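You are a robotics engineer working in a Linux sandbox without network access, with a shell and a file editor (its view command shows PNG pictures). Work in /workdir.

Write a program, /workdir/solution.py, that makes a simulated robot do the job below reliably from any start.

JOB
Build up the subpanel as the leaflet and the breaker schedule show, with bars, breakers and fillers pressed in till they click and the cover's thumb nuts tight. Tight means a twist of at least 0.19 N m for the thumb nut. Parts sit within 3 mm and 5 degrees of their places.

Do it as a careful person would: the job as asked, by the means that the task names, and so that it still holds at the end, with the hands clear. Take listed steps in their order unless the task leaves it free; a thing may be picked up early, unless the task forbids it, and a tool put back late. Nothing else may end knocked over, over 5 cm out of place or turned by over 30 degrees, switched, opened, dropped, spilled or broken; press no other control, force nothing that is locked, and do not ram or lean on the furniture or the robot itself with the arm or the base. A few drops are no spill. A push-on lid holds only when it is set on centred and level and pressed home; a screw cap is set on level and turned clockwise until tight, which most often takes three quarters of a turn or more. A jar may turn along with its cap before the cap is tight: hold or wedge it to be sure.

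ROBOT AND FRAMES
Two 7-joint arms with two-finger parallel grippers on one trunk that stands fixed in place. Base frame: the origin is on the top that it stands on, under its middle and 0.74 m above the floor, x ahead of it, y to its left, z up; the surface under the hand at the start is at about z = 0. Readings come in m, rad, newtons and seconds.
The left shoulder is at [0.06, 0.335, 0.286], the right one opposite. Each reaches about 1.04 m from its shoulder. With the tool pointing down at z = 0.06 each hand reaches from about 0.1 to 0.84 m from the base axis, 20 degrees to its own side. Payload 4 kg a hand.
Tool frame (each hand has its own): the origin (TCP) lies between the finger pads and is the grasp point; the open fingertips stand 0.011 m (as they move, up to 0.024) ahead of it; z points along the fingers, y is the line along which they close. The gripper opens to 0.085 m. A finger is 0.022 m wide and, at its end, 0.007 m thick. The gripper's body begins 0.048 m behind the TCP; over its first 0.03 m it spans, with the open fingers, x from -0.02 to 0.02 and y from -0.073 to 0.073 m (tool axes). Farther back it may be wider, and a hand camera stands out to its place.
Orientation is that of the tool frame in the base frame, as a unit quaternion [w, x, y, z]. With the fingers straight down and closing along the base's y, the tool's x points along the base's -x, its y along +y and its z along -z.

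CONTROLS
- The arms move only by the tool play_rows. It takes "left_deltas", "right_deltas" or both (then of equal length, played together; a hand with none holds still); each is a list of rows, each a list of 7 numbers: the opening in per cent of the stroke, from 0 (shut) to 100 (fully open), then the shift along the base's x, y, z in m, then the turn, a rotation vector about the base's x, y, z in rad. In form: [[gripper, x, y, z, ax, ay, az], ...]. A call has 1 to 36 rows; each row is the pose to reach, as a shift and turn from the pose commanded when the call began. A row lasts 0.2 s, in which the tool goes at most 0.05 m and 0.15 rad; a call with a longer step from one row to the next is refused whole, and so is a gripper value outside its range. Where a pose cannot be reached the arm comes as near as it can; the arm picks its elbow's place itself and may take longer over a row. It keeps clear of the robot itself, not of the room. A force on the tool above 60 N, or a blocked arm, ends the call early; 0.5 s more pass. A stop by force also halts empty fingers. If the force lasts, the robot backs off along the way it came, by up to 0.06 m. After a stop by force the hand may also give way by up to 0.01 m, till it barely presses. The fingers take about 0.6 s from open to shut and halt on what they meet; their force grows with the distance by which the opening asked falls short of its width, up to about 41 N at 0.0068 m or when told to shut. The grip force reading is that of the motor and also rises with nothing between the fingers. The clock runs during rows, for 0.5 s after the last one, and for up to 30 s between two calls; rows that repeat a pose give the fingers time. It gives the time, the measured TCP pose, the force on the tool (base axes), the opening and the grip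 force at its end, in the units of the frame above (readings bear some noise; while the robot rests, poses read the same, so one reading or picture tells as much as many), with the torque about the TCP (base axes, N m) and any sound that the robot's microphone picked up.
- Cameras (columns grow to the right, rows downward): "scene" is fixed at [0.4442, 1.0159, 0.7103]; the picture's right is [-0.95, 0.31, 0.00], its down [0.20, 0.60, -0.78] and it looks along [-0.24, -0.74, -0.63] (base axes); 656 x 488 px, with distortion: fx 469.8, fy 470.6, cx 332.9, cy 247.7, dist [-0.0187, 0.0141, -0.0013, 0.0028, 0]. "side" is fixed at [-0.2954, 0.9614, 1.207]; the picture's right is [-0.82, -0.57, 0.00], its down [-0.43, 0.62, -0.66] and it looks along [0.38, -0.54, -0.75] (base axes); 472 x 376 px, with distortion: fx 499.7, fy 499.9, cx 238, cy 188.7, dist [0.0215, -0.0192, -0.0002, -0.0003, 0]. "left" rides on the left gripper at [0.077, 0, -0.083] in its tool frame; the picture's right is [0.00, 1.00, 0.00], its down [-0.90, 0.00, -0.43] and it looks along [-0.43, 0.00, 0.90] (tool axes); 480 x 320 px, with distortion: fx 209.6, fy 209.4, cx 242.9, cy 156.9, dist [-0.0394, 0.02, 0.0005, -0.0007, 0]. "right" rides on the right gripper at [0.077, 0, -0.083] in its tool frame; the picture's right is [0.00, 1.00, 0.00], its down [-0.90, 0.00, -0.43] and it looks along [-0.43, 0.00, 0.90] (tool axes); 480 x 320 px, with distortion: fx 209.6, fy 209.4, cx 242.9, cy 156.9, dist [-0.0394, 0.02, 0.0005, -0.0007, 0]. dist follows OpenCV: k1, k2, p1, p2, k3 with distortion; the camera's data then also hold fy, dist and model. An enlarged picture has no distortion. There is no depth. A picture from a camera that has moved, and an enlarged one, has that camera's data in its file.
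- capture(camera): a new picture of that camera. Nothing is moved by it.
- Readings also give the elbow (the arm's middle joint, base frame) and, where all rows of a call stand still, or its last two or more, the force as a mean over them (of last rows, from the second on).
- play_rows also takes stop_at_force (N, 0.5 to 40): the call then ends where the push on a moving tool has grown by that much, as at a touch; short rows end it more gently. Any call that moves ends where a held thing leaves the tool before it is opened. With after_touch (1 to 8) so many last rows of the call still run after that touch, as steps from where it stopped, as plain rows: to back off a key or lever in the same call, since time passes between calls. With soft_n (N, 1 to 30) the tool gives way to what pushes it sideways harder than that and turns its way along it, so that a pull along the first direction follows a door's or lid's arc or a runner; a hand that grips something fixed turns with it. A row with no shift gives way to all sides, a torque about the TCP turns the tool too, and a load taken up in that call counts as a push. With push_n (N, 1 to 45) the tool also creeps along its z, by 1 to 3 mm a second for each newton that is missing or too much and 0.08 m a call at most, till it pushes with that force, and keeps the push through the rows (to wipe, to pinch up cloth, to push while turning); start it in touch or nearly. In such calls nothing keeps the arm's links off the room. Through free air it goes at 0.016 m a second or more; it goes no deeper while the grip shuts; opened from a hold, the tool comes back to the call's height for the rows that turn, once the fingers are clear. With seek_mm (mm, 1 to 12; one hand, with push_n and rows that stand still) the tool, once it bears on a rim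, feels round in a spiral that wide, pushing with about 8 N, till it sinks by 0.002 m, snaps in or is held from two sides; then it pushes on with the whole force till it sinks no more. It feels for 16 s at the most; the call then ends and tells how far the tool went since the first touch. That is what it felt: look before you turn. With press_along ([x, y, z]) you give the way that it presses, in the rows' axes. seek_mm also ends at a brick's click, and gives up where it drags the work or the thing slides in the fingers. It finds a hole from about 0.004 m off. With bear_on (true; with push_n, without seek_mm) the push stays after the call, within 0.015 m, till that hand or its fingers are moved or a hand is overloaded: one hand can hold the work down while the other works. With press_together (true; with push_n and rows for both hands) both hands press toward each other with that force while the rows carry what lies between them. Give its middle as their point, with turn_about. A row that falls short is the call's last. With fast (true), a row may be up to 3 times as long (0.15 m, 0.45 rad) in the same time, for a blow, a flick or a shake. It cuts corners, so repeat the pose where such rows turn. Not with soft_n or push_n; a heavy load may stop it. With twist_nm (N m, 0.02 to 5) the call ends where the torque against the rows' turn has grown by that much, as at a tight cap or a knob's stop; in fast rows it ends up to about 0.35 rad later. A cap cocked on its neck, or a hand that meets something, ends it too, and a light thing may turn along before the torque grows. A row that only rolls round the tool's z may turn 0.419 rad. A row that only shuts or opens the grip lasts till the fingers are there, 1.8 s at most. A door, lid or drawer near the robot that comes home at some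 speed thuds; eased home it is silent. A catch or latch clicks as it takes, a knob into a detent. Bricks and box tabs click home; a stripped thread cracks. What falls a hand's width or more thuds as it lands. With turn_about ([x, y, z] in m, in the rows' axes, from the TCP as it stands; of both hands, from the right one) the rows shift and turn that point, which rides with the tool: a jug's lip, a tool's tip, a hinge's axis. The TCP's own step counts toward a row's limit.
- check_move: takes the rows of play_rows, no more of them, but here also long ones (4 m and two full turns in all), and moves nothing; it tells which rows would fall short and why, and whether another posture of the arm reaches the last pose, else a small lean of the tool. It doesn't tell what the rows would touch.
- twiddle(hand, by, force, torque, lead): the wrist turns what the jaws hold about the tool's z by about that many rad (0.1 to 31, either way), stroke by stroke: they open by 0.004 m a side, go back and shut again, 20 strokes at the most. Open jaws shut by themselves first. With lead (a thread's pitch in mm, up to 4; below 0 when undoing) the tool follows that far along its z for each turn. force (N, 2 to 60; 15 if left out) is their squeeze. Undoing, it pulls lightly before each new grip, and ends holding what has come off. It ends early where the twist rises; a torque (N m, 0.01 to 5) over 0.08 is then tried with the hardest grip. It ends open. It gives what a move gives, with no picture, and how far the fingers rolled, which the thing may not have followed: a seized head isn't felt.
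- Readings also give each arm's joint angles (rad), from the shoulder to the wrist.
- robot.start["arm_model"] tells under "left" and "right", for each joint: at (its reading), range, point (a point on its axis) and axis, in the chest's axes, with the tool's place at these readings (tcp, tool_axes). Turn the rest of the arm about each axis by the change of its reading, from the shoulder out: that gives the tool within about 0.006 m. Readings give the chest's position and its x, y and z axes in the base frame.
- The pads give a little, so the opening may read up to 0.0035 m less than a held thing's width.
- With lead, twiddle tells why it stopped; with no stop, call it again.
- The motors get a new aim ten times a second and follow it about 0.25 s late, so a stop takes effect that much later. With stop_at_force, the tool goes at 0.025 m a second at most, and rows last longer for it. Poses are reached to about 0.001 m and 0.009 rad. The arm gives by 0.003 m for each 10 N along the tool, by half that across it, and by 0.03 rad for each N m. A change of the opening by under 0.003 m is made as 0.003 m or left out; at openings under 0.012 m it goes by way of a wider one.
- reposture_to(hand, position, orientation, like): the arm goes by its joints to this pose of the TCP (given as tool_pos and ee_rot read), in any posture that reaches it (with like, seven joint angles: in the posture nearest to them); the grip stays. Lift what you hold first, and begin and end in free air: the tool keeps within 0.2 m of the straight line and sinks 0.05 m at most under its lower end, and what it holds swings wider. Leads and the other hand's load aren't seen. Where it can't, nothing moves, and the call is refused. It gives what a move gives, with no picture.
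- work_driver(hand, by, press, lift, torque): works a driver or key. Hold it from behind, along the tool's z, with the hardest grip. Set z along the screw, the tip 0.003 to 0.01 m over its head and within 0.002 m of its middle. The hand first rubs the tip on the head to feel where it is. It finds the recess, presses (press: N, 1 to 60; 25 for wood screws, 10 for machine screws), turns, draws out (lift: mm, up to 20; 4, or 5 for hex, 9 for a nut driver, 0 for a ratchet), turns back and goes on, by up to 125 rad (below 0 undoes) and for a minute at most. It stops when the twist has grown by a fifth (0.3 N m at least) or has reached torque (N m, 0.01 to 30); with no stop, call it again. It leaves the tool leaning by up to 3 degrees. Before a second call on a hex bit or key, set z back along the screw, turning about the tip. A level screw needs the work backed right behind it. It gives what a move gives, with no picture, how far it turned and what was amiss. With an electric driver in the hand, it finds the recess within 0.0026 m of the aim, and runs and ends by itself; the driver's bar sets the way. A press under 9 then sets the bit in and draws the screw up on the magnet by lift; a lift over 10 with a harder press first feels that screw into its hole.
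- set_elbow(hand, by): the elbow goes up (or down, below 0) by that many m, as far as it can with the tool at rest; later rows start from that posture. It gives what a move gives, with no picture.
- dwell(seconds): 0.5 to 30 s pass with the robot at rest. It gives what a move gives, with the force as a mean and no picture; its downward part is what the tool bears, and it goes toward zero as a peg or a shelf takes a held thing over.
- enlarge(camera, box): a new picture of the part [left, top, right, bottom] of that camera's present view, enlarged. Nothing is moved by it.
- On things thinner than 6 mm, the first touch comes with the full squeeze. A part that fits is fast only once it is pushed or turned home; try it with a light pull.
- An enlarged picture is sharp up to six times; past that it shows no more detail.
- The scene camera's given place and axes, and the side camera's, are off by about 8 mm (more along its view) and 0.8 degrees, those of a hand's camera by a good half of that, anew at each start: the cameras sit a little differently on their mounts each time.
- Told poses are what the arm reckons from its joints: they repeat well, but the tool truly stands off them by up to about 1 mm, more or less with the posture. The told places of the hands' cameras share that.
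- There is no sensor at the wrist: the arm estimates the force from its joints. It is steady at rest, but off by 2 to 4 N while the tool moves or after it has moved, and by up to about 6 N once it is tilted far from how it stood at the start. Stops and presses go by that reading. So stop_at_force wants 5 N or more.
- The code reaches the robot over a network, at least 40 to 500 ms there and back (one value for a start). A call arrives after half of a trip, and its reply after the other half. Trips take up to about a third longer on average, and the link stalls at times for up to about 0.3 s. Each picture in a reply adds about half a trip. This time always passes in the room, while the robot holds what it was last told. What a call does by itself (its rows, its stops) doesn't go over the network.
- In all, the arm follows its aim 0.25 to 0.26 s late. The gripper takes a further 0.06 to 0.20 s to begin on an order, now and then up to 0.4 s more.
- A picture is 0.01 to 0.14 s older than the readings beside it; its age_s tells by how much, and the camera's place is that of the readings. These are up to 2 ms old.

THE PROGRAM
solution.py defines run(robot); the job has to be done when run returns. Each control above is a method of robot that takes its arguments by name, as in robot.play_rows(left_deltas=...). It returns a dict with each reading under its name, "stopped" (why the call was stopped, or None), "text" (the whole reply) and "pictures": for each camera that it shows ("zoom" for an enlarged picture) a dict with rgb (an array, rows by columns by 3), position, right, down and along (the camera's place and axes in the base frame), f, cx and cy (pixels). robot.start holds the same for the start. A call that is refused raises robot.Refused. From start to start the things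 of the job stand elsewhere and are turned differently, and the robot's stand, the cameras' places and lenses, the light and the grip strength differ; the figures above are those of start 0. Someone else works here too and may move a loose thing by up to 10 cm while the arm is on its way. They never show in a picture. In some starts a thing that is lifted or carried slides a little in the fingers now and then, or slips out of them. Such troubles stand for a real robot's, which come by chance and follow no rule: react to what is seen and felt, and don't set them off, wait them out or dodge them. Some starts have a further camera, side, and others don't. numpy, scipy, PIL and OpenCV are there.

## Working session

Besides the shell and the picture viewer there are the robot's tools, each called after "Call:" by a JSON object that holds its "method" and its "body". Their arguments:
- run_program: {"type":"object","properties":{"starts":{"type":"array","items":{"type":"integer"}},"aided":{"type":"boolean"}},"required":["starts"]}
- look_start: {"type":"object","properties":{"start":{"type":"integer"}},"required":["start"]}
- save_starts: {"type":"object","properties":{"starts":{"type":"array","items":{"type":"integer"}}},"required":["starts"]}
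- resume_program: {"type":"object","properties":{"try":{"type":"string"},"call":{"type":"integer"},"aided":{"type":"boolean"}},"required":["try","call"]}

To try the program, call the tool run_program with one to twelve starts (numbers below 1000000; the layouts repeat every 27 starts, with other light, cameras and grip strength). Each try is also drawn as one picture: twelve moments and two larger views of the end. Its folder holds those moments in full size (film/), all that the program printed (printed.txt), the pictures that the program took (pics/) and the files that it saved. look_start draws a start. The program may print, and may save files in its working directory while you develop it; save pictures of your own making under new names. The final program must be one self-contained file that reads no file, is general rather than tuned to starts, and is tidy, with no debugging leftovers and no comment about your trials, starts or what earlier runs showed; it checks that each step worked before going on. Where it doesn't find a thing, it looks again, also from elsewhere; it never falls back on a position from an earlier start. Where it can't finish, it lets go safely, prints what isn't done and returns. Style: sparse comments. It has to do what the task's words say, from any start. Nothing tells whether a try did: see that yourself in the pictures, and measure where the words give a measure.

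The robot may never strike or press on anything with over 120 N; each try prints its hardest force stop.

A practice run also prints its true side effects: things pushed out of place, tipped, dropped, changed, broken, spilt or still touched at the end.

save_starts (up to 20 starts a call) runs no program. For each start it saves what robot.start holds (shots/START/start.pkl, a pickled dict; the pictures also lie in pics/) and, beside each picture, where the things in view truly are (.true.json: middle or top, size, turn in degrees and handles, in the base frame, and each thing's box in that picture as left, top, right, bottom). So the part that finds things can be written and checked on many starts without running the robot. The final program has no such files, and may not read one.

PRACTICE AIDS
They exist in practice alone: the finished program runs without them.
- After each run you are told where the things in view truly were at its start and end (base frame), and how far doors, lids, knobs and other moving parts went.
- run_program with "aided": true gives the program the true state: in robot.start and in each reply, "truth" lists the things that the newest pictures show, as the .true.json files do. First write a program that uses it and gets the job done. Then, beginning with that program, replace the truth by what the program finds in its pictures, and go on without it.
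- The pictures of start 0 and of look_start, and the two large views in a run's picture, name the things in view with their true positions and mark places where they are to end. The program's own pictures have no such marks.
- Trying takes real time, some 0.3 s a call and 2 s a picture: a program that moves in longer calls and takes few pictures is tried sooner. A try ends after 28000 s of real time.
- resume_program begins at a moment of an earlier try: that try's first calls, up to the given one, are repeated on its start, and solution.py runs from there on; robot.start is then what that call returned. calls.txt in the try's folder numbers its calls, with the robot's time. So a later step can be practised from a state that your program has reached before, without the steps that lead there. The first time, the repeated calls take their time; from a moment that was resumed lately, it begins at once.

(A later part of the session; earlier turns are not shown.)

```bash
cd /workdir; cat parts/00_head.py parts/10_shapes.py parts/30_table.py parts/35_strays.py parts/45_steps.py
```

```text
"""Builds up the subpanel: entries and bars, both breaker rows, cover, fillers and thumb nuts.

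The hand cameras map the table and fit shape models to what they see. A part that cannot go
straight to its place is first stood upright or moved, the bars by way of the other hand.
Poses are 4 x 4 matrices in metres; the shapes are written in millimetres.
"""
import copy
import itertools
import math
from collections import Counter, namedtuple
from functools import cached_property, lru_cache, reduce

import cv2
import numpy as np
from scipy.ndimage import maximum_filter1d
from scipy.optimize import least_squares
from scipy.spatial import ConvexHull
from scipy.spatial.transform import Rotation

MM = 0.001
DEG = np.pi / 180
X, Y, Z = np.eye(3)


class Trouble(Exception):
    """A step did not come out as expected; place tells where to look again."""

    def __init__(self, what, place=None):
        super().__init__(what)
        self.place = place


# ---------------------------------------------------------------- poses

def turn(vector):
    """The rotation matrix of a rotation vector."""
    x, y, z = map(float, vector)
    angle = math.hypot(x, y, z) + 1e-12
    s, c = math.sin(angle) / angle, (1 - math.cos(angle)) / angle ** 2
    return np.array([[1 - c * (y * y + z * z), c * x * y - s * z, c * x * z + s * y],
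                     [c * x * y + s * z, 1 - c * (x * x + z * z), c * y * z - s * x],
                     [c * x * z - s * y, c * y * z + s * x, 1 - c * (x * x + y * y)]])


def turn_of(R):
    if np.trace(R) < -0.99:
        return Rotation.from_matrix(R).as_rotvec()
    sine = np.array([R[2, 1] - R[1, 2], R[0, 2] - R[2, 0], R[1, 0] - R[0, 1]]) / 2
    size = math.hypot(*sine) + 1e-12
    return sine * math.atan2(size, (np.trace(R) - 1) / 2) / size


def pose(R=np.eye(3), p=(0, 0, 0)):
    T = np.eye(4)
    T[:3, :3], T[:3, 3] = R, p
    return T


def inverse(T):
    return pose(T[:3, :3].T, -T[:3, :3].T @ T[:3, 3])


def apply(T, points):
    return points @ T[:3, :3].T + T[:3, 3]


def shifted(T, by):
    return pose(T[:3, :3], T[:3, 3] + by)


def raised(T, level):
    return shifted(T, max(0, level - T[2, 3]) * Z)


def nudged(T, step, centre):
    """T after a shift step[:3] and a turn step[3:] about centre."""
    R = turn(step[3:])
    return pose(R @ T[:3, :3], centre + R @ (T[:3, 3] - centre) + step[:3])


def step_between(A, B):
    return np.concatenate([B[:3, 3] - A[:3, 3], turn_of(B[:3, :3] @ A[:3, :3].T)])


def unit(v):
    return v / np.linalg.norm(v, axis=-1, keepdims=True)


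def wrap(angle):
    return (angle + np.pi) % (2 * np.pi) - np.pi


def heading(angle):
    return np.array([np.cos(angle), np.sin(angle), 0])


def frame(y, z):
    return np.stack([np.cross(y, z), y, z], 1)


# ---------------------------------------------------------------- shapes

def loft(levels, x=0, y=0, sides=4):
    """Corners of a convex solid with a (z, half x, half y) outline at each level."""
    angles = (np.arange(sides) + 0.5) * 2 * np.pi / sides
    ring = np.c_[np.cos(angles), np.sin(angles)] * (np.sqrt(2) if sides == 4 else 1)
    return np.vstack([np.c_[ring * (a, b) + (x, y), np.full(sides, z)] for z, a, b in levels])


def block(xs, ys, zs):
    return np.array(list(itertools.product(xs, ys, zs)), float)


def drum(radius, z0, z1, x=0, y=0, sides=24):
    return loft([(z0, radius, radius), (z1, radius, radius)], x, y, sides)


def ball(points):
    """Middle and radius of a ball round the points."""
    points = points.T.copy()
    middle = (points.min(1) + points.max(1)) / 2
    return np.append(middle, math.sqrt(((points - middle[:, None]) ** 2).sum(0).max()))


class Shape:
    """A union of convex solids, with points along its edges."""

    def __init__(self, solids, spacing=2.0, most=100):
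        self.solids = [solid * MM for solid in solids]
        self.corners = np.vstack(self.solids)
        self.centre, self.radius = ball(self.corners)[:3], ball(self.corners)[3]
        self.balls = np.array([ball(solid) for solid in self.solids])
        self.planes, samples = [], []
        for solid in self.solids:
            hull = ConvexHull(solid)
            self.planes.append(np.unique(hull.equations.round(6), axis=0))
            for i, neighbours in enumerate(hull.neighbors):
                for k, j in enumerate(neighbours):
                    n1, n2 = hull.equations[[i, j], :3]
                    if i < j and n1 @ n2 < 0.9999:
                        a, b = solid[np.delete(hull.simplices[i], k)]
                        count = int(np.clip(np.linalg.norm(b - a) / (spacing * MM), 1, most))
                        samples += [(a + (b - a) * (m + 0.5) / count, unit(b - a), n1, n2)
                                    for m in range(count)]
        samples = np.array(samples)
        point, _, n1, n2 = samples.transpose(1, 0, 2)
        left, right, out = (self.contains(point + 0.15 * MM * v + 0.002 * MM * (n1 + n2))
                            for v in (n1 - n2, n2 - n1, n1 + n2))
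        seam = ((left ^ right) & ~out) | (left & right)
        self.points, self.tangents, self.n1, self.n2 = samples[~seam].transpose(1, 0, 2)
        self.sharp = (self.n1 * self.n2).sum(1) < 0.5

    def joined(self, other, T):
        """This shape with another one fixed to it at T."""
        both, R = copy.copy(self), T[:3, :3]
        both.planes = self.planes + [planes @ inverse(T) for planes in other.planes]
        both.solids = self.solids + [apply(T, solid) for solid in other.solids]
        both.balls = np.array([ball(solid) for solid in both.solids])
        both.points = np.vstack([self.points, apply(T, other.points)])
        both.sharp = np.r_[self.sharp, other.sharp]
        for name in ('tangents', 'n1', 'n2'):
            setattr(both, name, np.vstack([getattr(self, name), getattr(other, name) @ R.T]))
        return both

    def depths(self, points, eye=None):
        """For each solid near the points or their lines to eye: its faces, and how far outside them the points lie."""
        if len(points):
            around = ball(points)
            offsets, way = self.balls[:, :3] - around[:3], np.zeros(3) if eye is None else eye - around[:3]
            offsets -= np.clip(offsets @ way / (way @ way + 1e-12), 0, 1)[:, None] * way
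            columns = np.vstack([points.T, np.ones(len(points))])
            for k in np.flatnonzero(np.linalg.norm(offsets, axis=1) < self.balls[:, 3] + around[3] + 3 * MM):
                yield self.planes[k], self.planes[k] @ columns

    def contains(self, points, margin=0.0):
        inside = np.zeros(len(points), bool)
        for _, depth in self.depths(points):
            inside |= depth.max(0) < margin
        return inside

    def hides(self, points, eye, margin=-0.05 * MM):
        """Which points are hidden from eye by this shape, grown by margin."""
        hidden = np.zeros(len(points), bool)
        for planes, depth in self.depths(points, eye):
            eye_depth = planes[:, :3] @ eye + (planes[:, 3] - margin + 1e-12)
            meet, facing = (margin - depth) / eye_depth[:, None], eye_depth > 0
            hidden |= meet[~facing].max(0, initial=0) < meet[facing].min(0, initial=np.inf)
        return hidden

    def visible_edges(self, eye):
        """Indices of the edge points seen from eye, and which of them lie on an outline."""
        sight = eye - self.points
        front1, front2 = (sight * self.n1).sum(1) > 0, (sight * self.n2).sum(1) > 0
        seen = np.flatnonzero((front1 ^ front2) | (front1 & front2 & self.sharp))
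        seen = seen[~self.hides(self.points[seen], eye)]
        return seen, (front1 ^ front2)[seen]


PITCH, ROW, STUD, HOLDER, NOTCH, RIM = 25.4, 39, 121, 97.9, 50, 61
STRIPS = [((slot - 2.5) * PITCH, y) for y in (-ROW, ROW) for slot in range(6)]


def breaker_solids(poles):
    wide = (poles - 1) * PITCH / 2
    half = 12.4 + wide
    feet = [loft([(0, 9.3, 32.7), (1.8, 11.1, 34.5), (6.01, 11.1, 34.5)], x)
            for x in sorted({-wide, wide})]
    body = loft([(6, half, 38), (43.8, half, 38), (45, half - 1.2, 36.8)])
    nose = loft([(44.99, half, 20), (58, half, 20), (60, half - 2, 18)])
    toggle = block((-4.5 - wide, 4.5 + wide), (-3.9, 3.9), (59.99, 70.7))
    return feet + [body, nose, toggle]


def entry_solids():
    cheeks = [np.vstack([block((-18, 18), (4.1 * s, 6.6 * s), [0]),
                         block((-19, 19), (2.05 * s, 6.6 * s), (4, 33.7))]) for s in (-1, 1)]
    return cheeks + [block((-15, 15), (-2.06, 2.06), (6, 33.7))]


def cover_solids():
    plate = [block((77.1 * s, 132.5 * s), (-105, 105), (0, 3)) for s in (-1, 1)]
    plate += [block((-77.11, 77.11), ys, (0, 3)) for ys in ((-105, -60), (-18, 18), (60, 105))]
    holes = [drum(3.8, 2.99, 3.2, STUD * s, sides=12) for s in (-1, 1)]
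    knob = loft([(2.99, 12, 12), (29, 12, 12), (31, 10, 10)], sides=24)
    return plate + holes + [block((-58, 58), (-99.8, -66.1), (2.99, 3.2)), knob]


def box_solids():
    solids = [block((-132.4, 132.4), (-104.9, 104.9), (0, 3)),
              block((-132.4, 132.4), (-104.9, -102), (2.99, RIM)),
              block((-132.4, 132.4), (102, 104.9), (2.99, 33)),
              block((-34.5, 34.5), (102, 104.9), (32.99, RIM)),
              block((-79.5, 79.5), (-80, 80), (2.99, 14.9)),
              block((-74.61, 74.61), (-4.1, 4.1), (14.89, 20))]
    for s in (-1, 1):
        solids += [block((129.5 * s, 132.4 * s), (-102.01, 102.01), (2.99, RIM)),
                   block((65.5 * s, 132.4 * s), (102, 104.9), (32.99, RIM)),
                   block((114 * s, 129.51 * s), (-8, 8), (49, RIM)),
                   block((-79.5, 79.5), (73.9 * s, 80 * s), (14.89, 20)),
                   block((74.6 * s, 79.5 * s), (-73.91, 73.91), (14.89, 20)),
                   block((88.5 * s, 107.3 * s), (-52.4, 52.4), (2.99, 9)),
                   drum(3, RIM - 0.01, 75, STUD * s, sides=12)]
    return solids + [block((x - 4, x + 4), (y - 16, y + 16), (14.89, 15.2)) for x, y in STRIPS]


BOX = Shape(box_solids(), 4)
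PAN = Shape([block((-79.5, 79.5), (-80, 80), (3, 21))], 50)
SHAPES = {
    'single': Shape(breaker_solids(1)),
    'double': Shape(breaker_solids(2)),
    'bar': Shape([loft([(0, 5.5, 48.5), (1.5, 7, 50), (16, 7, 50)]),
                  block((-4, 4), (-46, 46), (15.99, 23.5))], 1, 26),
    'entry': Shape(entry_solids(), 1),
    'filler': Shape([loft([(0, 10, 18), (2.3, 12.3, 20.3), (5.81, 12.3, 20.3)]),
                     block((-12.3, 12.3), (-23.6, 23.6), (5.8, 8.7)),
                     block((-3.9, 3.9), (-14.5, 14.5), (8.69, 22.1))], 1),
    'nut': Shape([drum(8, 0, 5.01), drum(12.7, 5, 15, sides=48), drum(3.2, -0.1, 15.2)], 1),
    'cover': Shape(cover_solids(), 3),
}


def tip_reach(opening):
    """How far the fingertips stand ahead of the TCP."""
    return np.sqrt(0.05715 ** 2 - (opening / 2 - 0.0057) ** 2) - 0.0329


def finger_solids(opening_mm):
    inner, tip = opening_mm / 2, tip_reach(opening_mm * MM) / MM
    crank_y, crank_z = np.interp(opening_mm, (0, 85), (56, 63)), np.interp(opening_mm, (0, 85), (-62, -86))
    solids = []
    for s in (-1, 1):
        knuckle = block((-13.5, 13.5), s * (inner + np.array([19, 31])), (tip - 56, tip - 44.5))
        crank = block((-17, 17), (s * (crank_y - 6), s * (crank_y + 7)), (crank_z - 7, crank_z + 5))
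        root = block((-13.5, 13.5), (s * inner, s * (inner + 14)), (tip - 50, tip - 37.5))
        solids += [block((-11, 11), (s * inner, s * (inner + 7)), (tip - 37.5, tip)),
                   block((-7.5, 7.5), (s * (inner + 7), s * (inner + 13)), (tip - 40, tip - 6.5)),
                   np.vstack([root, knuckle]), np.vstack([knuckle, crank]),
                   np.vstack([root, block((-19.5, 19.5), (s * 6, s * 20), (-82, -72))])]
    return solids


@lru_cache(None)
def finger_shape(opening_mm):
    return Shape(finger_solids(opening_mm), 50)


@lru_cache(None)
def hand_shape(opening_mm):
    palm = np.vstack([block((-12, 12), (-22, 22), [-48]), block((-20, 20), (-42, 42), (-80, -100))])
    camera = np.vstack([block([66], (-15, 15), [-96]), block((86, 97), (-15, 15), [-88]),
                        block((38, 97), (-15, 15), [-122])])
    return Shape([palm, camera, drum(39, -310, -100, sides=10), block((-53, -28), (-20, 20), (-118, -83)),
                  block((30, 80), (-46, 46), (-166, -140))] + finger_solids(opening_mm), 6)
# ---------------------------------------------------------------- the table

class Table:
    """What stands on the table: the box with what is built into it, loose parts and other things."""

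    def __init__(self, arms):
        self.box, self.built, self.parts, self.phantoms = pose(p=-Z), BOX, [], []
        self.field = self.area = self.strange = self.familiar = np.ones(TABLE.shape, bool)
        self.clutter = np.zeros(TABLE.shape, np.float32)
        self.posts = [(arm.shoulder, 0.36) for arm in arms] + [((0, 0), 2)]

    def things(self, without=()):
        return [(self.built, self.box)] + [(part.shape, part.pose) for part in self.parts if part not in without]

    def in_box(self, point, margin=0.0):
        return (np.abs(apply(inverse(self.box), point)[:2]) < BOX.corners.max(0)[:2] + margin).all()

    def forget(self, part):
        self.parts.remove(part)
        if part.score < SURE:
            self.phantoms.append(part)

    def is_credible(self, part):
        return all(np.linalg.norm(part.centre - phantom.centre) > 0.02 for phantom in self.phantoms)

    def map_clutter(self, views, place=None):
        """Heights for whatever is neither wood nor a known thing; cards at the back rise toward the wall."""
        bare, odd = np.zeros((2, 2, *TABLE.shape), np.uint8)
        seen = np.zeros(TABLE.shape, bool)
        for view in views:
            mask = (view.foreground > 0.5).astype(np.float32)
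            known = view.silhouette(self.things(), 5)
            mask[known & (mask > 0)] = 0.5
            for level, height in enumerate((0.01, 0.025)):
                values = view.on_plane(mask, height, np.nan)
                bare[level] += values < 0.25
                odd[level] += values > 0.75
                seen |= np.isfinite(values)
        strange = ((odd > ~self.strange) & (bare == 0)).any(0)
        if place is not None:
            seen &= TABLE.paint([drum(0.2, 0, 1, *place[:2])]) > 0
        self.strange = np.where(seen, strange, self.strange) & (cv2.dilate(footprints(self.things()), disc(5)) == 0)
        clutter = cv2.morphologyEx(self.strange.astype(np.uint8), cv2.MORPH_OPEN, disc(1))
        clutter = cv2.morphologyEx(clutter, cv2.MORPH_CLOSE, disc(9))
        clutter = cv2.morphologyEx(clutter, cv2.MORPH_OPEN, disc(4))
        x = TABLE.low[0] + CELL * np.arange(TABLE.shape[0])[:, None]
        front = np.maximum.accumulate(np.where(clutter, -1, x), 0)
        heights = np.where(front > 0.45, np.clip(1.9 * (x - front), 0.01, 0.28), 0.04) * clutter
        wall = np.maximum(maximum_filter1d(front[-1], 250), 0.66)
        self.clutter = np.where(x > wall, 2, heights).astype(np.float32)

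    def unexplained(self, view):
        """Where in the view a fallen part may show: not on wood, and less so on a known part."""
        loose = [(part.shape, part.pose) for part in self.parts if part.kind != 'cover']
        return (cv2.dilate(view.foreground, disc(4)) * (1 - 0.5 * view.silhouette(loose, 2))).astype(np.float32)

    def mark_out(self):
        """Parts are set down in the field, where the job's things lie, and looked for in the area around it."""
        hull = TABLE.paint([np.vstack([apply(T, shape.corners) for shape, T in self.things()])])
        beyond = CELL * cv2.distanceTransform(1 - hull, cv2.DIST_L2, 5)
        bulky = cv2.morphologyEx((self.clutter > 0).astype(np.uint8), cv2.MORPH_OPEN, np.ones((45, 45)))
        self.field, self.area = beyond < 0.02, (beyond < 0.35) & (cv2.erode(bulky, disc(4)) == 0)
        self.familiar = cv2.dilate(self.strange.astype(np.uint8), disc(5)) > 0

    def oddities(self):
        """Places of unknown things that have turned up since the first survey, the biggest first."""
        new = cv2.morphologyEx((self.strange & self.area & ~self.familiar).astype(np.uint8), cv2.MORPH_OPEN, disc(1))
        _, _, stats, middles = cv2.connectedComponentsWithStats(new)
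        return [TABLE.point(*middles[k, ::-1]) for k in np.argsort(-stats[:, 4])[1:] if stats[k, 4] > 20]

    def surface(self, without=(), box=True):
        things = [(PAN, self.box), *self.things(without)][0 if box else 2:]
        solids = [apply(T, solid) for shape, T in things for solid in shape.solids]
        solids += [drum(0.056, 0, height, *place[:2], sides=16) for place, height in self.posts]
        tops = np.zeros_like(self.clutter)
        for solid in sorted(solids, key=lambda solid: solid[:, 2].max()):
            TABLE.paint([solid], solid[:, 2].max(), tops)
        return tops

    def heights(self, without=(), box=True):
        """What the hands keep above."""
        tops = self.surface(without, box)
        return cv2.dilate(np.maximum(self.clutter, tops + np.float32(3 * MM) * (tops > 0)), disc(2))

    def admits(self, shape, T):
        """Whether the shape at T keeps clear of the box and of what is in it."""
        local = inverse(self.box) @ T
        points = apply(local, shape.points)
        points = points[points[:, 2] < 0.09]
        near = apply(inverse(local), self.built.points[self.built.points[:, 2] > 0.03])
        near = near[np.abs(near[:, :2]).max(1) < 0.06]
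        return not (PAN.contains(points).any() or self.built.contains(points).any() or shape.contains(near).any())

    def spots(self, heights):
        """Places among the job's things, each with the radius of bare wood around it."""
        room = CELL * cv2.distanceTransform((heights == 0).astype(np.uint8), cv2.DIST_L2, 5)
        cells = 12 * np.argwhere(((room > 0.015) & self.field)[::12, ::12])
        return np.array([np.r_[TABLE.point(*cell)[:2], room[tuple(cell)]] for cell in cells]).reshape(-1, 3)


def clearance(heights, shape, T):
    points = apply(T, shape.points)
    return (points[:, 2] - heights[TABLE.cells(points)]).min()
# ---------------------------------------------------------------- parts that have fallen

RANDOM = np.random.default_rng(0)
ASPECTS = unit(RANDOM.normal(size=(400, 3))).astype(np.float32)


@lru_cache(None)
def aspects(kind):
    """For each of the ASPECTS, some of the part's edge points seen from there, their tangents and their weight."""
    shape = SHAPES[kind]
    seen = [shape.visible_edges(shape.centre + 0.3 * direction)[0] for direction in ASPECTS]
    picks = np.array([indices[np.linspace(0, len(indices) - 1, 48).astype(int)] for indices in seen])
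    edges = np.concatenate([shape.points[picks] - shape.centre, shape.tangents[picks]], 1)
    return edges.transpose(0, 2, 1).astype(np.float32), np.array([len(indices) for indices in seen])


def edge_evidence(kind, R, centres, view, slopes):
    """How much of the part's edges the view bears out, for each of many poses."""
    edges, weights = aspects(kind)
    to_camera = inverse(view.camera)
    R, centres = (to_camera[:3, :3] @ R).astype(np.float32), apply(to_camera, centres).astype(np.float32)
    aspect = (np.einsum('nij,ni->nj', R, centres) @ ASPECTS.T).argmin(1)
    points, tangents = np.split(R @ edges[aspect], 2, 2)
    points = points + centres[..., None]
    x, y = (points[:, k] / np.maximum(points[:, 2], 0.005) for k in (0, 1))
    angle = np.arctan2(x * tangents[:, 2] - tangents[:, 0], tangents[:, 1] - y * tangents[:, 2])
    u, v = (np.clip(view.focal * w + middle + 0.5, 0, size - 1).astype(int)
            for w, middle, size in zip((x, y), view.middle, view.size))
    direction = (angle * 8 / np.pi + 16.5).astype(int) % 8
    return slopes.take((direction * view.size[1] + v) * view.size[0] + u).mean(1) * weights[aspect]


def tumbles(kind, count, chance, surface):
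    """Random poses, as turns and middles, of a part that has come down where chance is high."""
    shape = SHAPES[kind]
    sides = [resting(kind, up)[:3, :3] for up in ([Z] if kind == 'cover' else (X, Y, Z, Z, -X, -Y, -Z))]
    leans = RANDOM.normal(size=(count, 3)) * RANDOM.choice([0.02, 0.15, 0.4], (count, 1))
    leans[:, 2] = 0
    R = (Rotation.from_rotvec(leans) * Rotation.from_rotvec(RANDOM.uniform(0, 2 * np.pi, (count, 1)) * Z)).as_matrix()
    R = R @ np.array(sides)[RANDOM.integers(len(sides), size=count)]
    cells = np.argwhere(chance > 0)[RANDOM.choice((chance > 0).sum(), count, p=chance[chance > 0] / chance.sum())]
    centres = np.c_[TABLE.low + CELL * cells, np.zeros(count)]
    points = np.tensordot(RANDOM.permutation(shape.points)[:60] - shape.centre, R, (1, 2)) + centres
    centres[:, 2] = (surface[TABLE.cells(points)] - points[..., 2]).max(0)
    return R, centres


def anneal(kind, views, masks, R, centres):
    """Climbs from the best of many poses to where the views show the part's edges within their masks."""
    shape, tries, middle = SHAPES[kind], 1, centres.mean(0)
    for step, keep in ((4, 1000), (3, 400), (2, 200), (1.3, 80), (0.8, 30), (0.6, 10)):
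        scores = np.zeros(len(R))
        for view, mask in zip(views, masks):
            slopes = view.slopes(step * MM * view.focal / np.linalg.norm(view.camera[:3, 3] - middle))
            slopes = np.array([mask * (image - cv2.blur(image, (25, 25)) + 0.9) - 1 for image in slopes])
            slopes[:, [0, -1]] = slopes[..., [0, -1]] = -0.1
            for k in range(0, len(R), 2000):
                scores[k:k + 2000] += edge_evidence(kind, R[k:k + 2000], centres[k:k + 2000], view, slopes)
        best = scores.reshape(-1, tries).argmax(1) + np.arange(0, len(R), tries)
        best, tries = best[np.argsort(-scores[best])], 20
        axes = R[best, :, 2:] if kind == 'nut' else R[best]
        traits = np.c_[centres[best] / 0.008, axes.reshape(len(best), -1)].round()[:20 * keep]
        best = best[np.sort(np.unique(traits, axis=0, return_index=True)[1])[:keep]]
        moves = RANDOM.normal(size=(len(best), tries, 6)) * step * MM * np.sign(np.arange(tries))[:, None]
        moves = moves.reshape(-1, 6)
        R = Rotation.from_rotvec(1.2 * moves[:, 3:] / shape.radius).as_matrix() @ R[best].repeat(tries, 0)
        centres = centres[best].repeat(tries, 0) + 0.8 * moves[:, :3]
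    return [pose(r, centre - r @ shape.centre) for r, centre in zip(R[::tries], centres[::tries])]


def changes(before, after):
    """How surely each pixel has changed since a picture from about the same place."""
    old, new = (cv2.GaussianBlur(view.edge_image[..., :3] / np.float32(FINE), (0, 0), 1) for view in (before, after))
    corners = apply(after.camera, block((-0.1, 0.1), (-0.1, 0.1), [0.33]))
    matrix = cv2.getPerspectiveTransform(*(view.project(corners).astype(np.float32) for view in (before, after)))
    old = cv2.warpPerspective(old, matrix, after.size, borderMode=cv2.BORDER_REPLICATE)
    new = new * np.median(old / new, axis=(0, 1))
    step = np.maximum(new - cv2.dilate(old, disc(1)), cv2.erode(old, disc(1)) - new).max(2)
    return ramp(cv2.GaussianBlur(np.clip(step, 0, 30), (0, 0), 2), 6, 12)


def find_fallen(name, views, masks, table, area):
    """The part in any pose in the area, from views with masks of where it may show, or None."""
    kind = KINDS[name]
    shape = SHAPES[kind]
    chance = np.max([np.prod([view.on_plane(mask, z, 0.5) for view, mask in zip(views, masks)], 0)
                     for z in np.arange(0.008, 0.1, 0.012)], 0) * area
    if chance.max() < 0.1:
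        return None
    surface, fits = table.surface(), []
    R, centres = map(np.concatenate, zip(*(tumbles(kind, 10000, chance.astype(float), surface) for _ in range(12))))
    seats = [table.box @ pose(p=np.array(place) * MM + 0.002 * Z) for step, place in STEPS if step == name]
    for T in anneal(kind, views, masks, R, centres) + [T for T in seats if area[TABLE.cells(T[:3, 3])]]:
        others = neighbours(shape, T, table.things())
        found = fit(shape, T, views, (0.003,) * 3 + (0.1,) * 3, 0.003, blockers=others)
        points = apply(found.pose, shape.points)
        sunk = [other.contains(apply(inverse(at), points), -MM) & (points[:, 2] > 0.008) for other, at in others]
        sunk.append(points[:, 2] < -0.002)
        allowed = np.prod([sample(mask, view.project(points[view.shows(points)])).mean()
                           for view, mask in zip(views, masks) if view.shows(points).any()])
        shown = np.mean([view.shows(points) for view in views]) > 0.5
        fits.append((found.evidence * allowed * shown * (1 - 4 * np.any(sunk, 0).mean()), found))
    merit, found = best_of(fits)
    return Part(kind, name, found.pose, found.support, fallen=True) if merit > 0 and found.support > 0.45 else None
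def slot(number):
    return (number - 2.5) * PITCH


# The leaflet's steps with the schedule: each part and its place (mm) in the box. The box's x runs
# along the rows from the left, its y toward the notches at the back.
STEPS = [('cable entry', (-NOTCH, 103.45, 27)), ('cable entry', (NOTCH, 103.45, 27)),
         ('neutral bar', (-HOLDER, 0, 3)), ('ground bar', (HOLDER, 0, 3)),
         ('60 A breaker', (slot(0.5), ROW, 15)), ('15 A breaker', (slot(2), ROW, 15)),
         ('20 A breaker', (slot(3), ROW, 15)), ('10 A breaker', (slot(4), ROW, 15)),
         ('20 A breaker', (slot(1), -ROW, 15)), ('30 A breaker', (slot(2.5), -ROW, 15)),
         ('15 A breaker', (slot(4), -ROW, 15)), ('20 A breaker', (slot(5), -ROW, 15)),
         ('cover', (0, 0, RIM)),
         ('filler', (slot(5), ROW, 58.2)), ('filler', (slot(0), -ROW, 58.2)),
         ('thumb nut', (-STUD, 0, 64)), ('thumb nut', (STUD, 0, 64))]
```

```bash
cd /workdir; cat parts/50_hands.py parts/60_work.py
```

```text
# ---------------------------------------------------------------- moving about and looking

BOX_SEEN = (0.002, 0.002, 0.001, 0.002, 0.002, 0.005)
BOX_LOST = (0.01, 0.01, 0.002, 0.002, 0.002, 0.05)


class Cell:
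    """Both arms at the table."""

    def __init__(self, robot):
        readings, self.sounds = dict(robot.start), Counter()
        self.arms = [Arm(robot, name, readings, self.sounds) for name in ('left', 'right')]
        self.table = Table(self.arms)
        self.needed = Counter(name for name, _ in STEPS)
        self.barred, self.latched, self.backdrops = [], [], {}

    def other(self, arm):
        return self.arms[arm is self.arms[0]]

    def move(self, arm, path, pace=0.045, **options):
        start = arm.tool[:3, 3]
        reply = arm.follow(path, pace, **options)
        if arm.load and arm.opening < arm.load.width - 0.0045:
            name, arm.load, back = arm.load.part.name, None, start - arm.tool[:3, 3]
            raise Trouble(f'the {name} slipped out of the fingers',
                          arm.tool[:3, 3] + back * 0.1 / max(0.15, np.linalg.norm(back)))
        if reply['stopped'] and not options.keys() & {'stop_at_force', 'push_n', 'twist_nm'}:
            raise Trouble(f'the {arm.name} arm was stopped: {reply["stopped"]}', arm.tool[:3, 3])
        return reply

    def lowest_gap(self, arm, path, heights):
        hand = hand_shape(round(arm.grip / MM) if arm.load is None else round(arm.load.width / MM))
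        bodies = [(hand, np.eye(4))] + ([(arm.load.part.shape, arm.load.pose)] if arm.load else [])
        return min(clearance(heights, shape, T @ place) for T in path for shape, place in bodies)

    def off_posts(self, T):
        """T, moved as far from the arms' posts as the hand needs to go up or down beside them."""
        for post in (arm.shoulder for arm in self.arms):
            gap = np.hypot(*(apply(T, hand_shape(40).points) - post)[:, :2].T).min()
            T = shifted(T, max(0, 0.1 - gap) * unit((T[:3, 3] - post) * (1, 1, 0)))
        return T

    def route(self, arm, goal):
        """Up, across above all that stands in the way, and down to goal."""
        start, end = self.off_posts(arm.tool), self.off_posts(goal)
        heights, swing = cv2.dilate(self.table.heights(), disc(4)), np.mean([arm.posture(T)[0] for T in (start, end)])
        for detour, rise in itertools.product((None, 0.4, 0.3), np.arange(0, 0.21, 0.03)):
            level = min(start[2, 3], end[2, 3]) + rise
            stops = [raised(start, level), raised(end, level)]
            if detour:
                stops.insert(1, pose(tool_axes(swing + np.pi), arm.shoulder * (1, 1, 0) + detour * heading(swing)
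                                     + max(level, 0.2) * Z))
            if self.lowest_gap(arm, stops[:1] + arm.arc(stops), heights) > 0.012:
                break
        else:
            stops = [raised(start, 0.25), raised(end, 0.25)]
        return [start, stops[0], *arm.arc(stops), end, goal]

    def untwist(self, arm, goal):
        """Goes to goal by the joints, high up."""
        start, end = self.off_posts(arm.tool), self.off_posts(goal)
        self.move(arm, [start, raised(start, 0.24)])
        arm.reposture(raised(end, 0.24))
        self.move(arm, [end, goal])

    def travel(self, arm, goal, alone=True):
        if alone:
            self.park(self.other(arm))
        if arm.is_twisted():
            self.untwist(arm, goal)
        else:
            self.move(arm, self.route(arm, goal))
        if arm.is_twisted() or not arm.is_at(goal):
            self.untwist(arm, goal)
        return arm.is_at(goal)

    def park(self, arm):
        if not arm.parked:
            place = arm.shoulder * (1, 1, 0) + 0.33 * heading(arm.side * 80 * DEG) + 0.3 * Z
            poses = [pose(tool_axes(yaw * DEG), place) for yaw in range(0, 360, 30)]
            roll = np.clip(arm.posture(arm.tool)[6], -1.5, 1.5)
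            self.travel(arm, min(poses, key=lambda T: abs(arm.posture(T)[6] - roll)), alone=False)
            arm.parked = True

    def view_from(self, arm, T):
        """The wide view from T, or None where the arm does not get there."""
        try:
            if self.travel(arm, T):
                if arm.grip < STROKE:
                    arm.set_grip(STROKE)
                return arm.picture()
        except Trouble as trouble:
            print('Trouble:', trouble)

    def look(self, arm, target, yaw, distance=0.42, lean=0.75):
        """A wide view of target with the camera on the side yaw, or None where the arm cannot take one."""
        for tilt in np.arange(0, lean, 8 * DEG):
            poses = [viewpoint(target, tool_axes(yaw, tilt, toward * DEG), distance) for toward in range(0, 360, 30)]
            poses = [T for T in poses if arm.slack(T) > 0.2 and np.hypot(*(T[:3, 3] - arm.shoulder)[:2]) > 0.24]
            for T in sorted(poses, key=lambda T: -arm.slack(T)):
                if is_aloft(T):
                    return self.view_from(arm, T)

    def survey(self, number):
        """Views of the whole table, each arm its own side up to the table's end; each number gives other ones."""
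        views, twist = [], number * 40 * DEG
        for arm, ys in zip(self.arms, (np.arange(0, 0.7, 0.2), np.arange(-0.2, -1.1, -0.2))):
            own, covered = [], []
            for y in ys - arm.side * 0.1 * (number % 2):
                own.append(self.look(arm, np.array([0.11, y, 0]), twist - arm.side * 90 * DEG))
                covered.append(y)
                if own[-1]:
                    arm.wood = wood_tone(own[-1:]) if arm.wood is None else arm.wood
                    beyond = np.array([(x, y + arm.side * 0.1, 0) for x in np.linspace(0, 0.3, 30)])
                    if sample(own[-1].foreground, own[-1].project(beyond)).mean() > 0.95:
                        break
            own += [self.look(arm, np.array([0.46, y, 0]), twist + arm.side * 90 * DEG) for y in covered[::-1]]
            own = [view for view in own if view]
            arm.wood = wood_tone(own)
            views += own
        return views

    def get_bearings(self):
        for arm in self.arms:
            x, _, z = arm.tool[:3, 3]
            arm.follow([shifted(arm.tool, (min(0, 0.43 - x), 0, 0.33 - z))])
        views = self.survey(0) + self.survey(1)
        box = find_box(views)
        if box is None:
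            views += self.survey(2)
            box = find_box(views)
        if box is None:
            raise Trouble('the box was not found')
        self.table.box, shots = box, []
        for arm in self.arms[::-1]:
            poses = orbit(arm, apply(box, BOX.centre), (18, 32, 46), (0.31, 0.4), 6)
            shots += filter(None, [self.view_from(arm, T) for T in poses])
            arm.box = calibrate(arm, [view for view in shots if view.arm is arm], box)
        way_round = max((np.eye(4), pose(turn(np.pi * Z))), key=lambda T: sum(
            fit(BOX, view.arm.box @ T, [view], BOX_SEEN, 0.002).evidence for view in shots))
        for arm in self.arms:
            arm.box = arm.box @ way_round
        self.table.box = min(self.arms, key=lambda arm: np.linalg.norm(arm.shoulder - arm.box[:3, 3])).box
        self.table.parts = find_parts(views, USUAL_RESTS, self.table.area, self.table.things(), self.needed,
                                      self.table.is_credible)
        self.table.map_clutter(views)
        self.table.mark_out()
        for part in self.table.parts:
            if part.kind == 'cover':
                self.remember('cover', part.shape, part.pose)

    def missing(self):
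        return self.needed - Counter(part.name for part in self.table.parts)

    def take_stock(self, views, place=None):
        """Brings the table up to date where the views show it; views of one place count only for clear cases."""
        table = self.table
        for part in list(table.parts):
            if not part.fallen and any(view.shows(apply(part.pose, part.shape.corners), 20).all() for view in views):
                seen = confirm(part.kind, part.pose, views, table.things([part]), part.name)
                if seen.score < min(part.score, SURE) - 0.3:
                    table.parts.remove(part)
        table.parts += find_parts(views, USUAL_RESTS + ODD_RESTS, table.area, table.things(), self.missing(),
                                  lambda part: place is None and table.is_credible(part), 10 if place is None else 1)
        table.map_clutter(views, place)

    def arm_for(self, place):
        return min(self.arms, key=lambda arm: abs(np.linalg.norm((place - arm.shoulder)[:2]) - 0.35))

    def look_around(self, place):
        """Looks at a place from several sides, till no part is missing."""
        place, views = np.r_[np.clip(place[0], 0.08, 0.5), place[1], 0], []
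        for yaws in ((-90, 90), (0, 180)):
            views += filter(None, [self.look(self.arm_for(place), place, yaw * DEG) for yaw in yaws])
            if views:
                self.take_stock(views, place)
                if not self.missing():
                    break

    def remember(self, name, shape, T):
        """Takes the picture against which a part that falls into the box or onto the cover will show."""
        self.backdrops.pop(name, None)
        for arm, yaw in itertools.product(sorted(self.arms, key=lambda arm: arm.parked), (np.pi, 0, np.pi / 2)):
            view = self.look(arm, apply(T, shape.centre), yaw, 0.36, 0.2)
            if view:
                self.backdrops[name] = view, (shape, T)
                break

    def search_on(self, name):
        """Looks for missing parts where the box or the cover has changed."""
        before, thing = self.backdrops.get(name, (None, None))
        view = before and self.view_from(before.arm, before.tool)
        if view:
            changed = changes(before, view) * view.silhouette([thing], 15) * (self.table.unexplained(view) > 0.55)
            if changed.sum() > 60:
                mask = cv2.dilate(cv2.morphologyEx(changed, cv2.MORPH_CLOSE, disc(15)), disc(8))
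                height = apply(thing[1], thing[0].centre)[2]
                density = cv2.GaussianBlur(view.on_plane(changed, height, 0), (0, 0), 12)
                place = TABLE.point(*np.argwhere(density > 0.5 * density.max()).mean(0)) + height * Z
                self.search(before.arm, place, 0.05, [view], [mask])

    def search_oddities(self):
        for place in self.table.oddities()[:3]:
            self.search(self.arm_for(place), place, 0.04)

    def search(self, arm, place, margin, views=(), masks=()):
        """Looks for missing parts in any pose within margin of place; into the box only with a mask for it."""
        table = self.table
        for name in self.missing():
            shape = SHAPES[KINDS[name]]
            area = TABLE.paint([drum(margin + shape.radius, 0, 1, *place[:2])]) & table.area
            area[cv2.erode(table.familiar.astype(np.uint8), disc(6)) > 0] = 0
            if not masks:
                TABLE.paint([apply(table.box, BOX.corners)], 0, area)
            shots = [arm.close_up(shape, pose(p=place - shape.centre), margin)
                     for T in orbit(arm, place, (14, 26), (0.28, 0.34), 5) if self.travel(arm, T)]
            part = shots and find_fallen(name, [*views, *shots], [*masks, *map(table.unexplained, shots)], table, area)
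            if part:
                table.parts.append(part)
                table.map_clutter(shots, place)
# ---------------------------------------------------------------- handling parts

# A held part: its pose in the tool's frame as last seen and as it was taken, and where it lay.
Load = namedtuple('Load', 'part pose taken width origin')
GRIPPED = (0.0008, 0.0006, 0.0008, 0.004, 0.008, 0.015)
FALLEN = (0.002, 0.002, 0.001, 0.02, 0.02, 0.03)
SLIDES = [pose(p=by * MM) for by in (*np.outer((0, 3, 4.5, 6, 7.5, 9, 10.5, 12), Z), *np.outer((-4, -2, 2, 4), X))]
PIVOTS = [nudged(np.eye(4), np.r_[0, 0, 0, angle * DEG * Y], 0.018 * Z) for angle in range(-15, 16, 5)]
BACK = pose(p=-0.08 * Z)
# With these axes upright, a part looks much the same from afar when turned over about its y.
LOOKS_ALIKE = {'entry': X + Y + Z, 'nut': Z, 'bar': X}


class Handler(Cell):
    """Picking parts up, setting them down and passing them on."""

    def reach(self, arm, T, height=HOVER):
        """Goes to that height over T, in a posture from which the arm can come down to it."""
        if not (self.travel(arm, shifted(T, height * Z)) and arm.can_follow([T])):
            self.barred.append((arm, T))
            raise Trouble(f'a pose is out of the {arm.name} arm\'s reach')

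    def feel(self, arm, path, pace=0.005):
        """Follows the path slowly; tells whether it got to the end without a touch."""
        return not self.move(arm, path, pace, stop_at_force=10)['stopped']

    def rise(self, arm, by=HOVER):
        self.move(arm, [shifted(arm.tool, by * Z)], 0.025)

    def sight(self, arm, part):
        """Takes a close look at the part, which may also tell its rating or which end is which."""
        shape, others = part.shape, self.table.things([part])
        view, blockers = arm.close_up(shape, part.pose, 0.02), neighbours(shape, part.pose, others)
        spread, reach = (FALLEN, 0.003) if part.fallen else (on_table(part.kind, part.pose), 0.014)
        found = first = refit(shape, part.pose, view, spread, spread, reach, blockers)
        if part.kind in LOOKS_ALIKE and np.abs(part.pose[2, :3]) @ LOOKS_ALIKE[part.kind] > 0.9:
            flipped = nudged(part.pose, np.r_[0, 0, 0, np.pi * part.pose[:3, 1]], part.centre)
            found = likeliest(found, refit(shape, flipped, view, spread, spread, reach, blockers))
        if part.fallen:
            seen, least = Part(part.kind, part.name, found.pose, found.support), min(0.6 * part.score, 0.4)
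        else:
            name = None if part.kind in BREAKERS and part.pose[2, 2] > 0.97 else part.name
            seen, least = confirm(part.kind, found.pose, [view], others, name), LIKELY
        if seen.score < least:
            self.table.forget(part)
            raise Trouble(f'the {part.name} is not where it was', part.centre)
        mistaken = seen.name != part.name or found is not first
        part.name, part.pose, part.score = seen.name, seen.pose, max(part.score, seen.score)
        if mistaken:
            raise Trouble('it is not as it seemed from afar')

    def close(self, arm, part, grasp, origin):
        """Shuts the fingers, which centres the part between them; tells whether they hold it."""
        off = inverse(part.pose @ grasp.skew @ grasp.tool) @ arm.tool
        held = inverse(grasp.tool @ pose(turn(turn_of(off[:3, :3]) * Y), off[:3, 3] * (1, 0, 1)))
        opening = arm.grip
        arm.set_grip(0)
        if -0.0045 < arm.opening - grasp.width < (0.006 if part.fallen else 0.002):
            arm.load = Load(part, held, held, max(grasp.width, arm.opening - MM), origin)
        else:
            arm.set_grip(opening)
        return arm.load is not None

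    def let_go(self, arm):
        load, arm.load = arm.load, None
        arm.set_grip(load.width + RELEASE)

    def pick(self, arm, part, grasp):
        arm.grip = min(STROKE, grasp.width + grasp.play)
        self.reach(arm, part.pose @ grasp.skew @ grasp.tool)
        self.sight(arm, part)
        tool = part.pose @ grasp.skew @ grasp.tool
        self.move(arm, [shifted(tool, HOVER * Z), shifted(tool, 0.07 * Z)], 0.02)
        if not (self.feel(arm, [tool]) and self.close(arm, part, grasp, None if part.fallen else part.pose)):
            self.barred.append((arm, tool))
            self.table.parts.remove(part)
            self.rise(arm)
            raise Trouble(f'the fingers missed the {part.name}', part.centre)
        self.table.parts.remove(part)
        points = apply(inverse(self.table.box) @ part.pose, part.shape.points)
        if self.table.built.hides(points[points[:, 2] > part.centre[2]], 10 * Z, 2 * MM).any():
            outward = unit((part.centre - self.table.box[:3, 3]) * (1, 1, 0))
            self.feel(arm, [shifted(arm.tool, (-0.012 if self.table.in_box(part.centre) else 0.01) * outward + MM * Z)])
        self.rise(arm)

    def drag(self, arm, part, grasp, goal):
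        arm.grip, shift = 0, goal[:3, 3] - part.pose[:3, 3]
        self.reach(arm, part.pose @ grasp.tool)
        self.sight(arm, part)
        tool = part.pose @ grasp.tool
        self.barred.append((arm, tool))
        self.move(arm, [shifted(tool, HOVER * Z), shifted(tool, 0.07 * Z)], 0.02)
        if self.feel(arm, [shifted(tool, 0.004 * Z)]):
            self.feel(arm, [tool], 0.002)
            self.move(arm, [shifted(arm.tool, shift)], 0.004, push_n=10, press_along=[0, 0, -1])
            part.pose, part.score, part.fallen = shifted(part.pose, shift), SURE, False
        self.rise(arm)

    def look_at_load(self, arm):
        """Finds how the part sits in the fingers, where it may have slid or swung; tells whether it was made out."""
        load, tool = arm.load, arm.tool
        view = arm.close_up(load.part.shape, tool @ load.pose, 0.012)
        down = unit(-tool[2, :3] * (1, 0, 1))
        usual = [load.pose] + [change @ load.taken for change in SLIDES + PIVOTS * (load.part.kind == 'bar')]
        rare = (shifted(pivot, depth * MM * down) @ load.taken for pivot in PIVOTS for depth in np.arange(0, 14, 1.5))
        for poses, least in ((usual, 0.4), (rare, 0.55)):
            found = likeliest(*(fit(load.part.shape, tool @ T, [view], GRIPPED, 0.0025, tool[:3, :3]) for T in poses))
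            if found.support > least:
                arm.load = load._replace(pose=inverse(tool) @ found.pose)
                return True
        return False

    def set_down(self, arm, goal):
        part = arm.load.part
        self.reach(arm, goal @ inverse(arm.load.pose))
        leeway = 0.007 if self.look_at_load(arm) else 0.022
        tool = goal @ inverse(arm.load.pose)
        self.move(arm, [shifted(tool, HOVER * Z), shifted(tool, 0.07 * Z)], 0.02)
        if self.feel(arm, [shifted(tool, 0.003 * Z)]):
            self.feel(arm, [shifted(tool, -0.5 * MM * Z)], 0.002)
        if arm.tool[2, 3] > tool[2, 3] + leeway:
            TABLE.paint([apply(goal, part.shape.corners)], 0.04, self.table.clutter)
            arm.load = arm.load._replace(origin=None)
            self.rise(arm)
            raise Trouble(f'something is in the way of the {part.name}', goal[:3, 3])
        self.let_go(arm)
        part.pose, part.score, part.fallen = settled(part.kind, goal), SURE, False
        self.table.parts.append(part)
        self.rise(arm)

    def hand_over(self, giver, meeting, grasp):
        taker, part = self.other(giver), giver.load.part
        self.reach(giver, meeting @ inverse(giver.load.pose), 0)
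        self.look_at_load(giver)
        part.pose = giver.tool @ giver.load.pose
        taker.grip = grasp.width + 0.016
        if not self.travel(taker, part.pose @ grasp.tool @ BACK, alone=False):
            raise Trouble('the hands cannot meet')
        view = taker.close_up(part.shape, part.pose, 0.012)
        blockers = [(finger_shape(round(giver.opening / MM)), giver.tool)]
        part.pose = search_fit(part.shape, part.pose, view, (0.002,) * 3 + (0.01,) * 3, 0.008, blockers).pose
        tool = part.pose @ grasp.tool
        self.move(taker, [tool @ BACK, tool @ pose(p=-0.025 * Z)], 0.02)
        taken = self.feel(taker, [tool]) and self.close(taker, part, grasp, None)
        if taken:
            self.let_go(giver)
        empty = giver if taken else taker
        self.move(empty, [empty.tool @ BACK], 0.02)
        self.park(empty)
        if not taken:
            raise Trouble(f'the other hand missed the {part.name}')

    def put_down(self, arm):
        """Frees the hand: the part goes back to where it lay, or else to a free place."""
        part, held, _, width, goal = arm.load
        if goal is None:
            up = sides_up(part.kind, -held[2, :3])[0]
            landings = Planner(self, part).landings(arm, Grasp(inverse(held), width), up, arm.tool[:3, 3])
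            goal = next(landings, (0, None))[1]
        if goal is None:
            raise Trouble(f'there is no room to put the {part.name} down')
        arm.load = arm.load._replace(origin=None)
        self.set_down(arm, goal)
```

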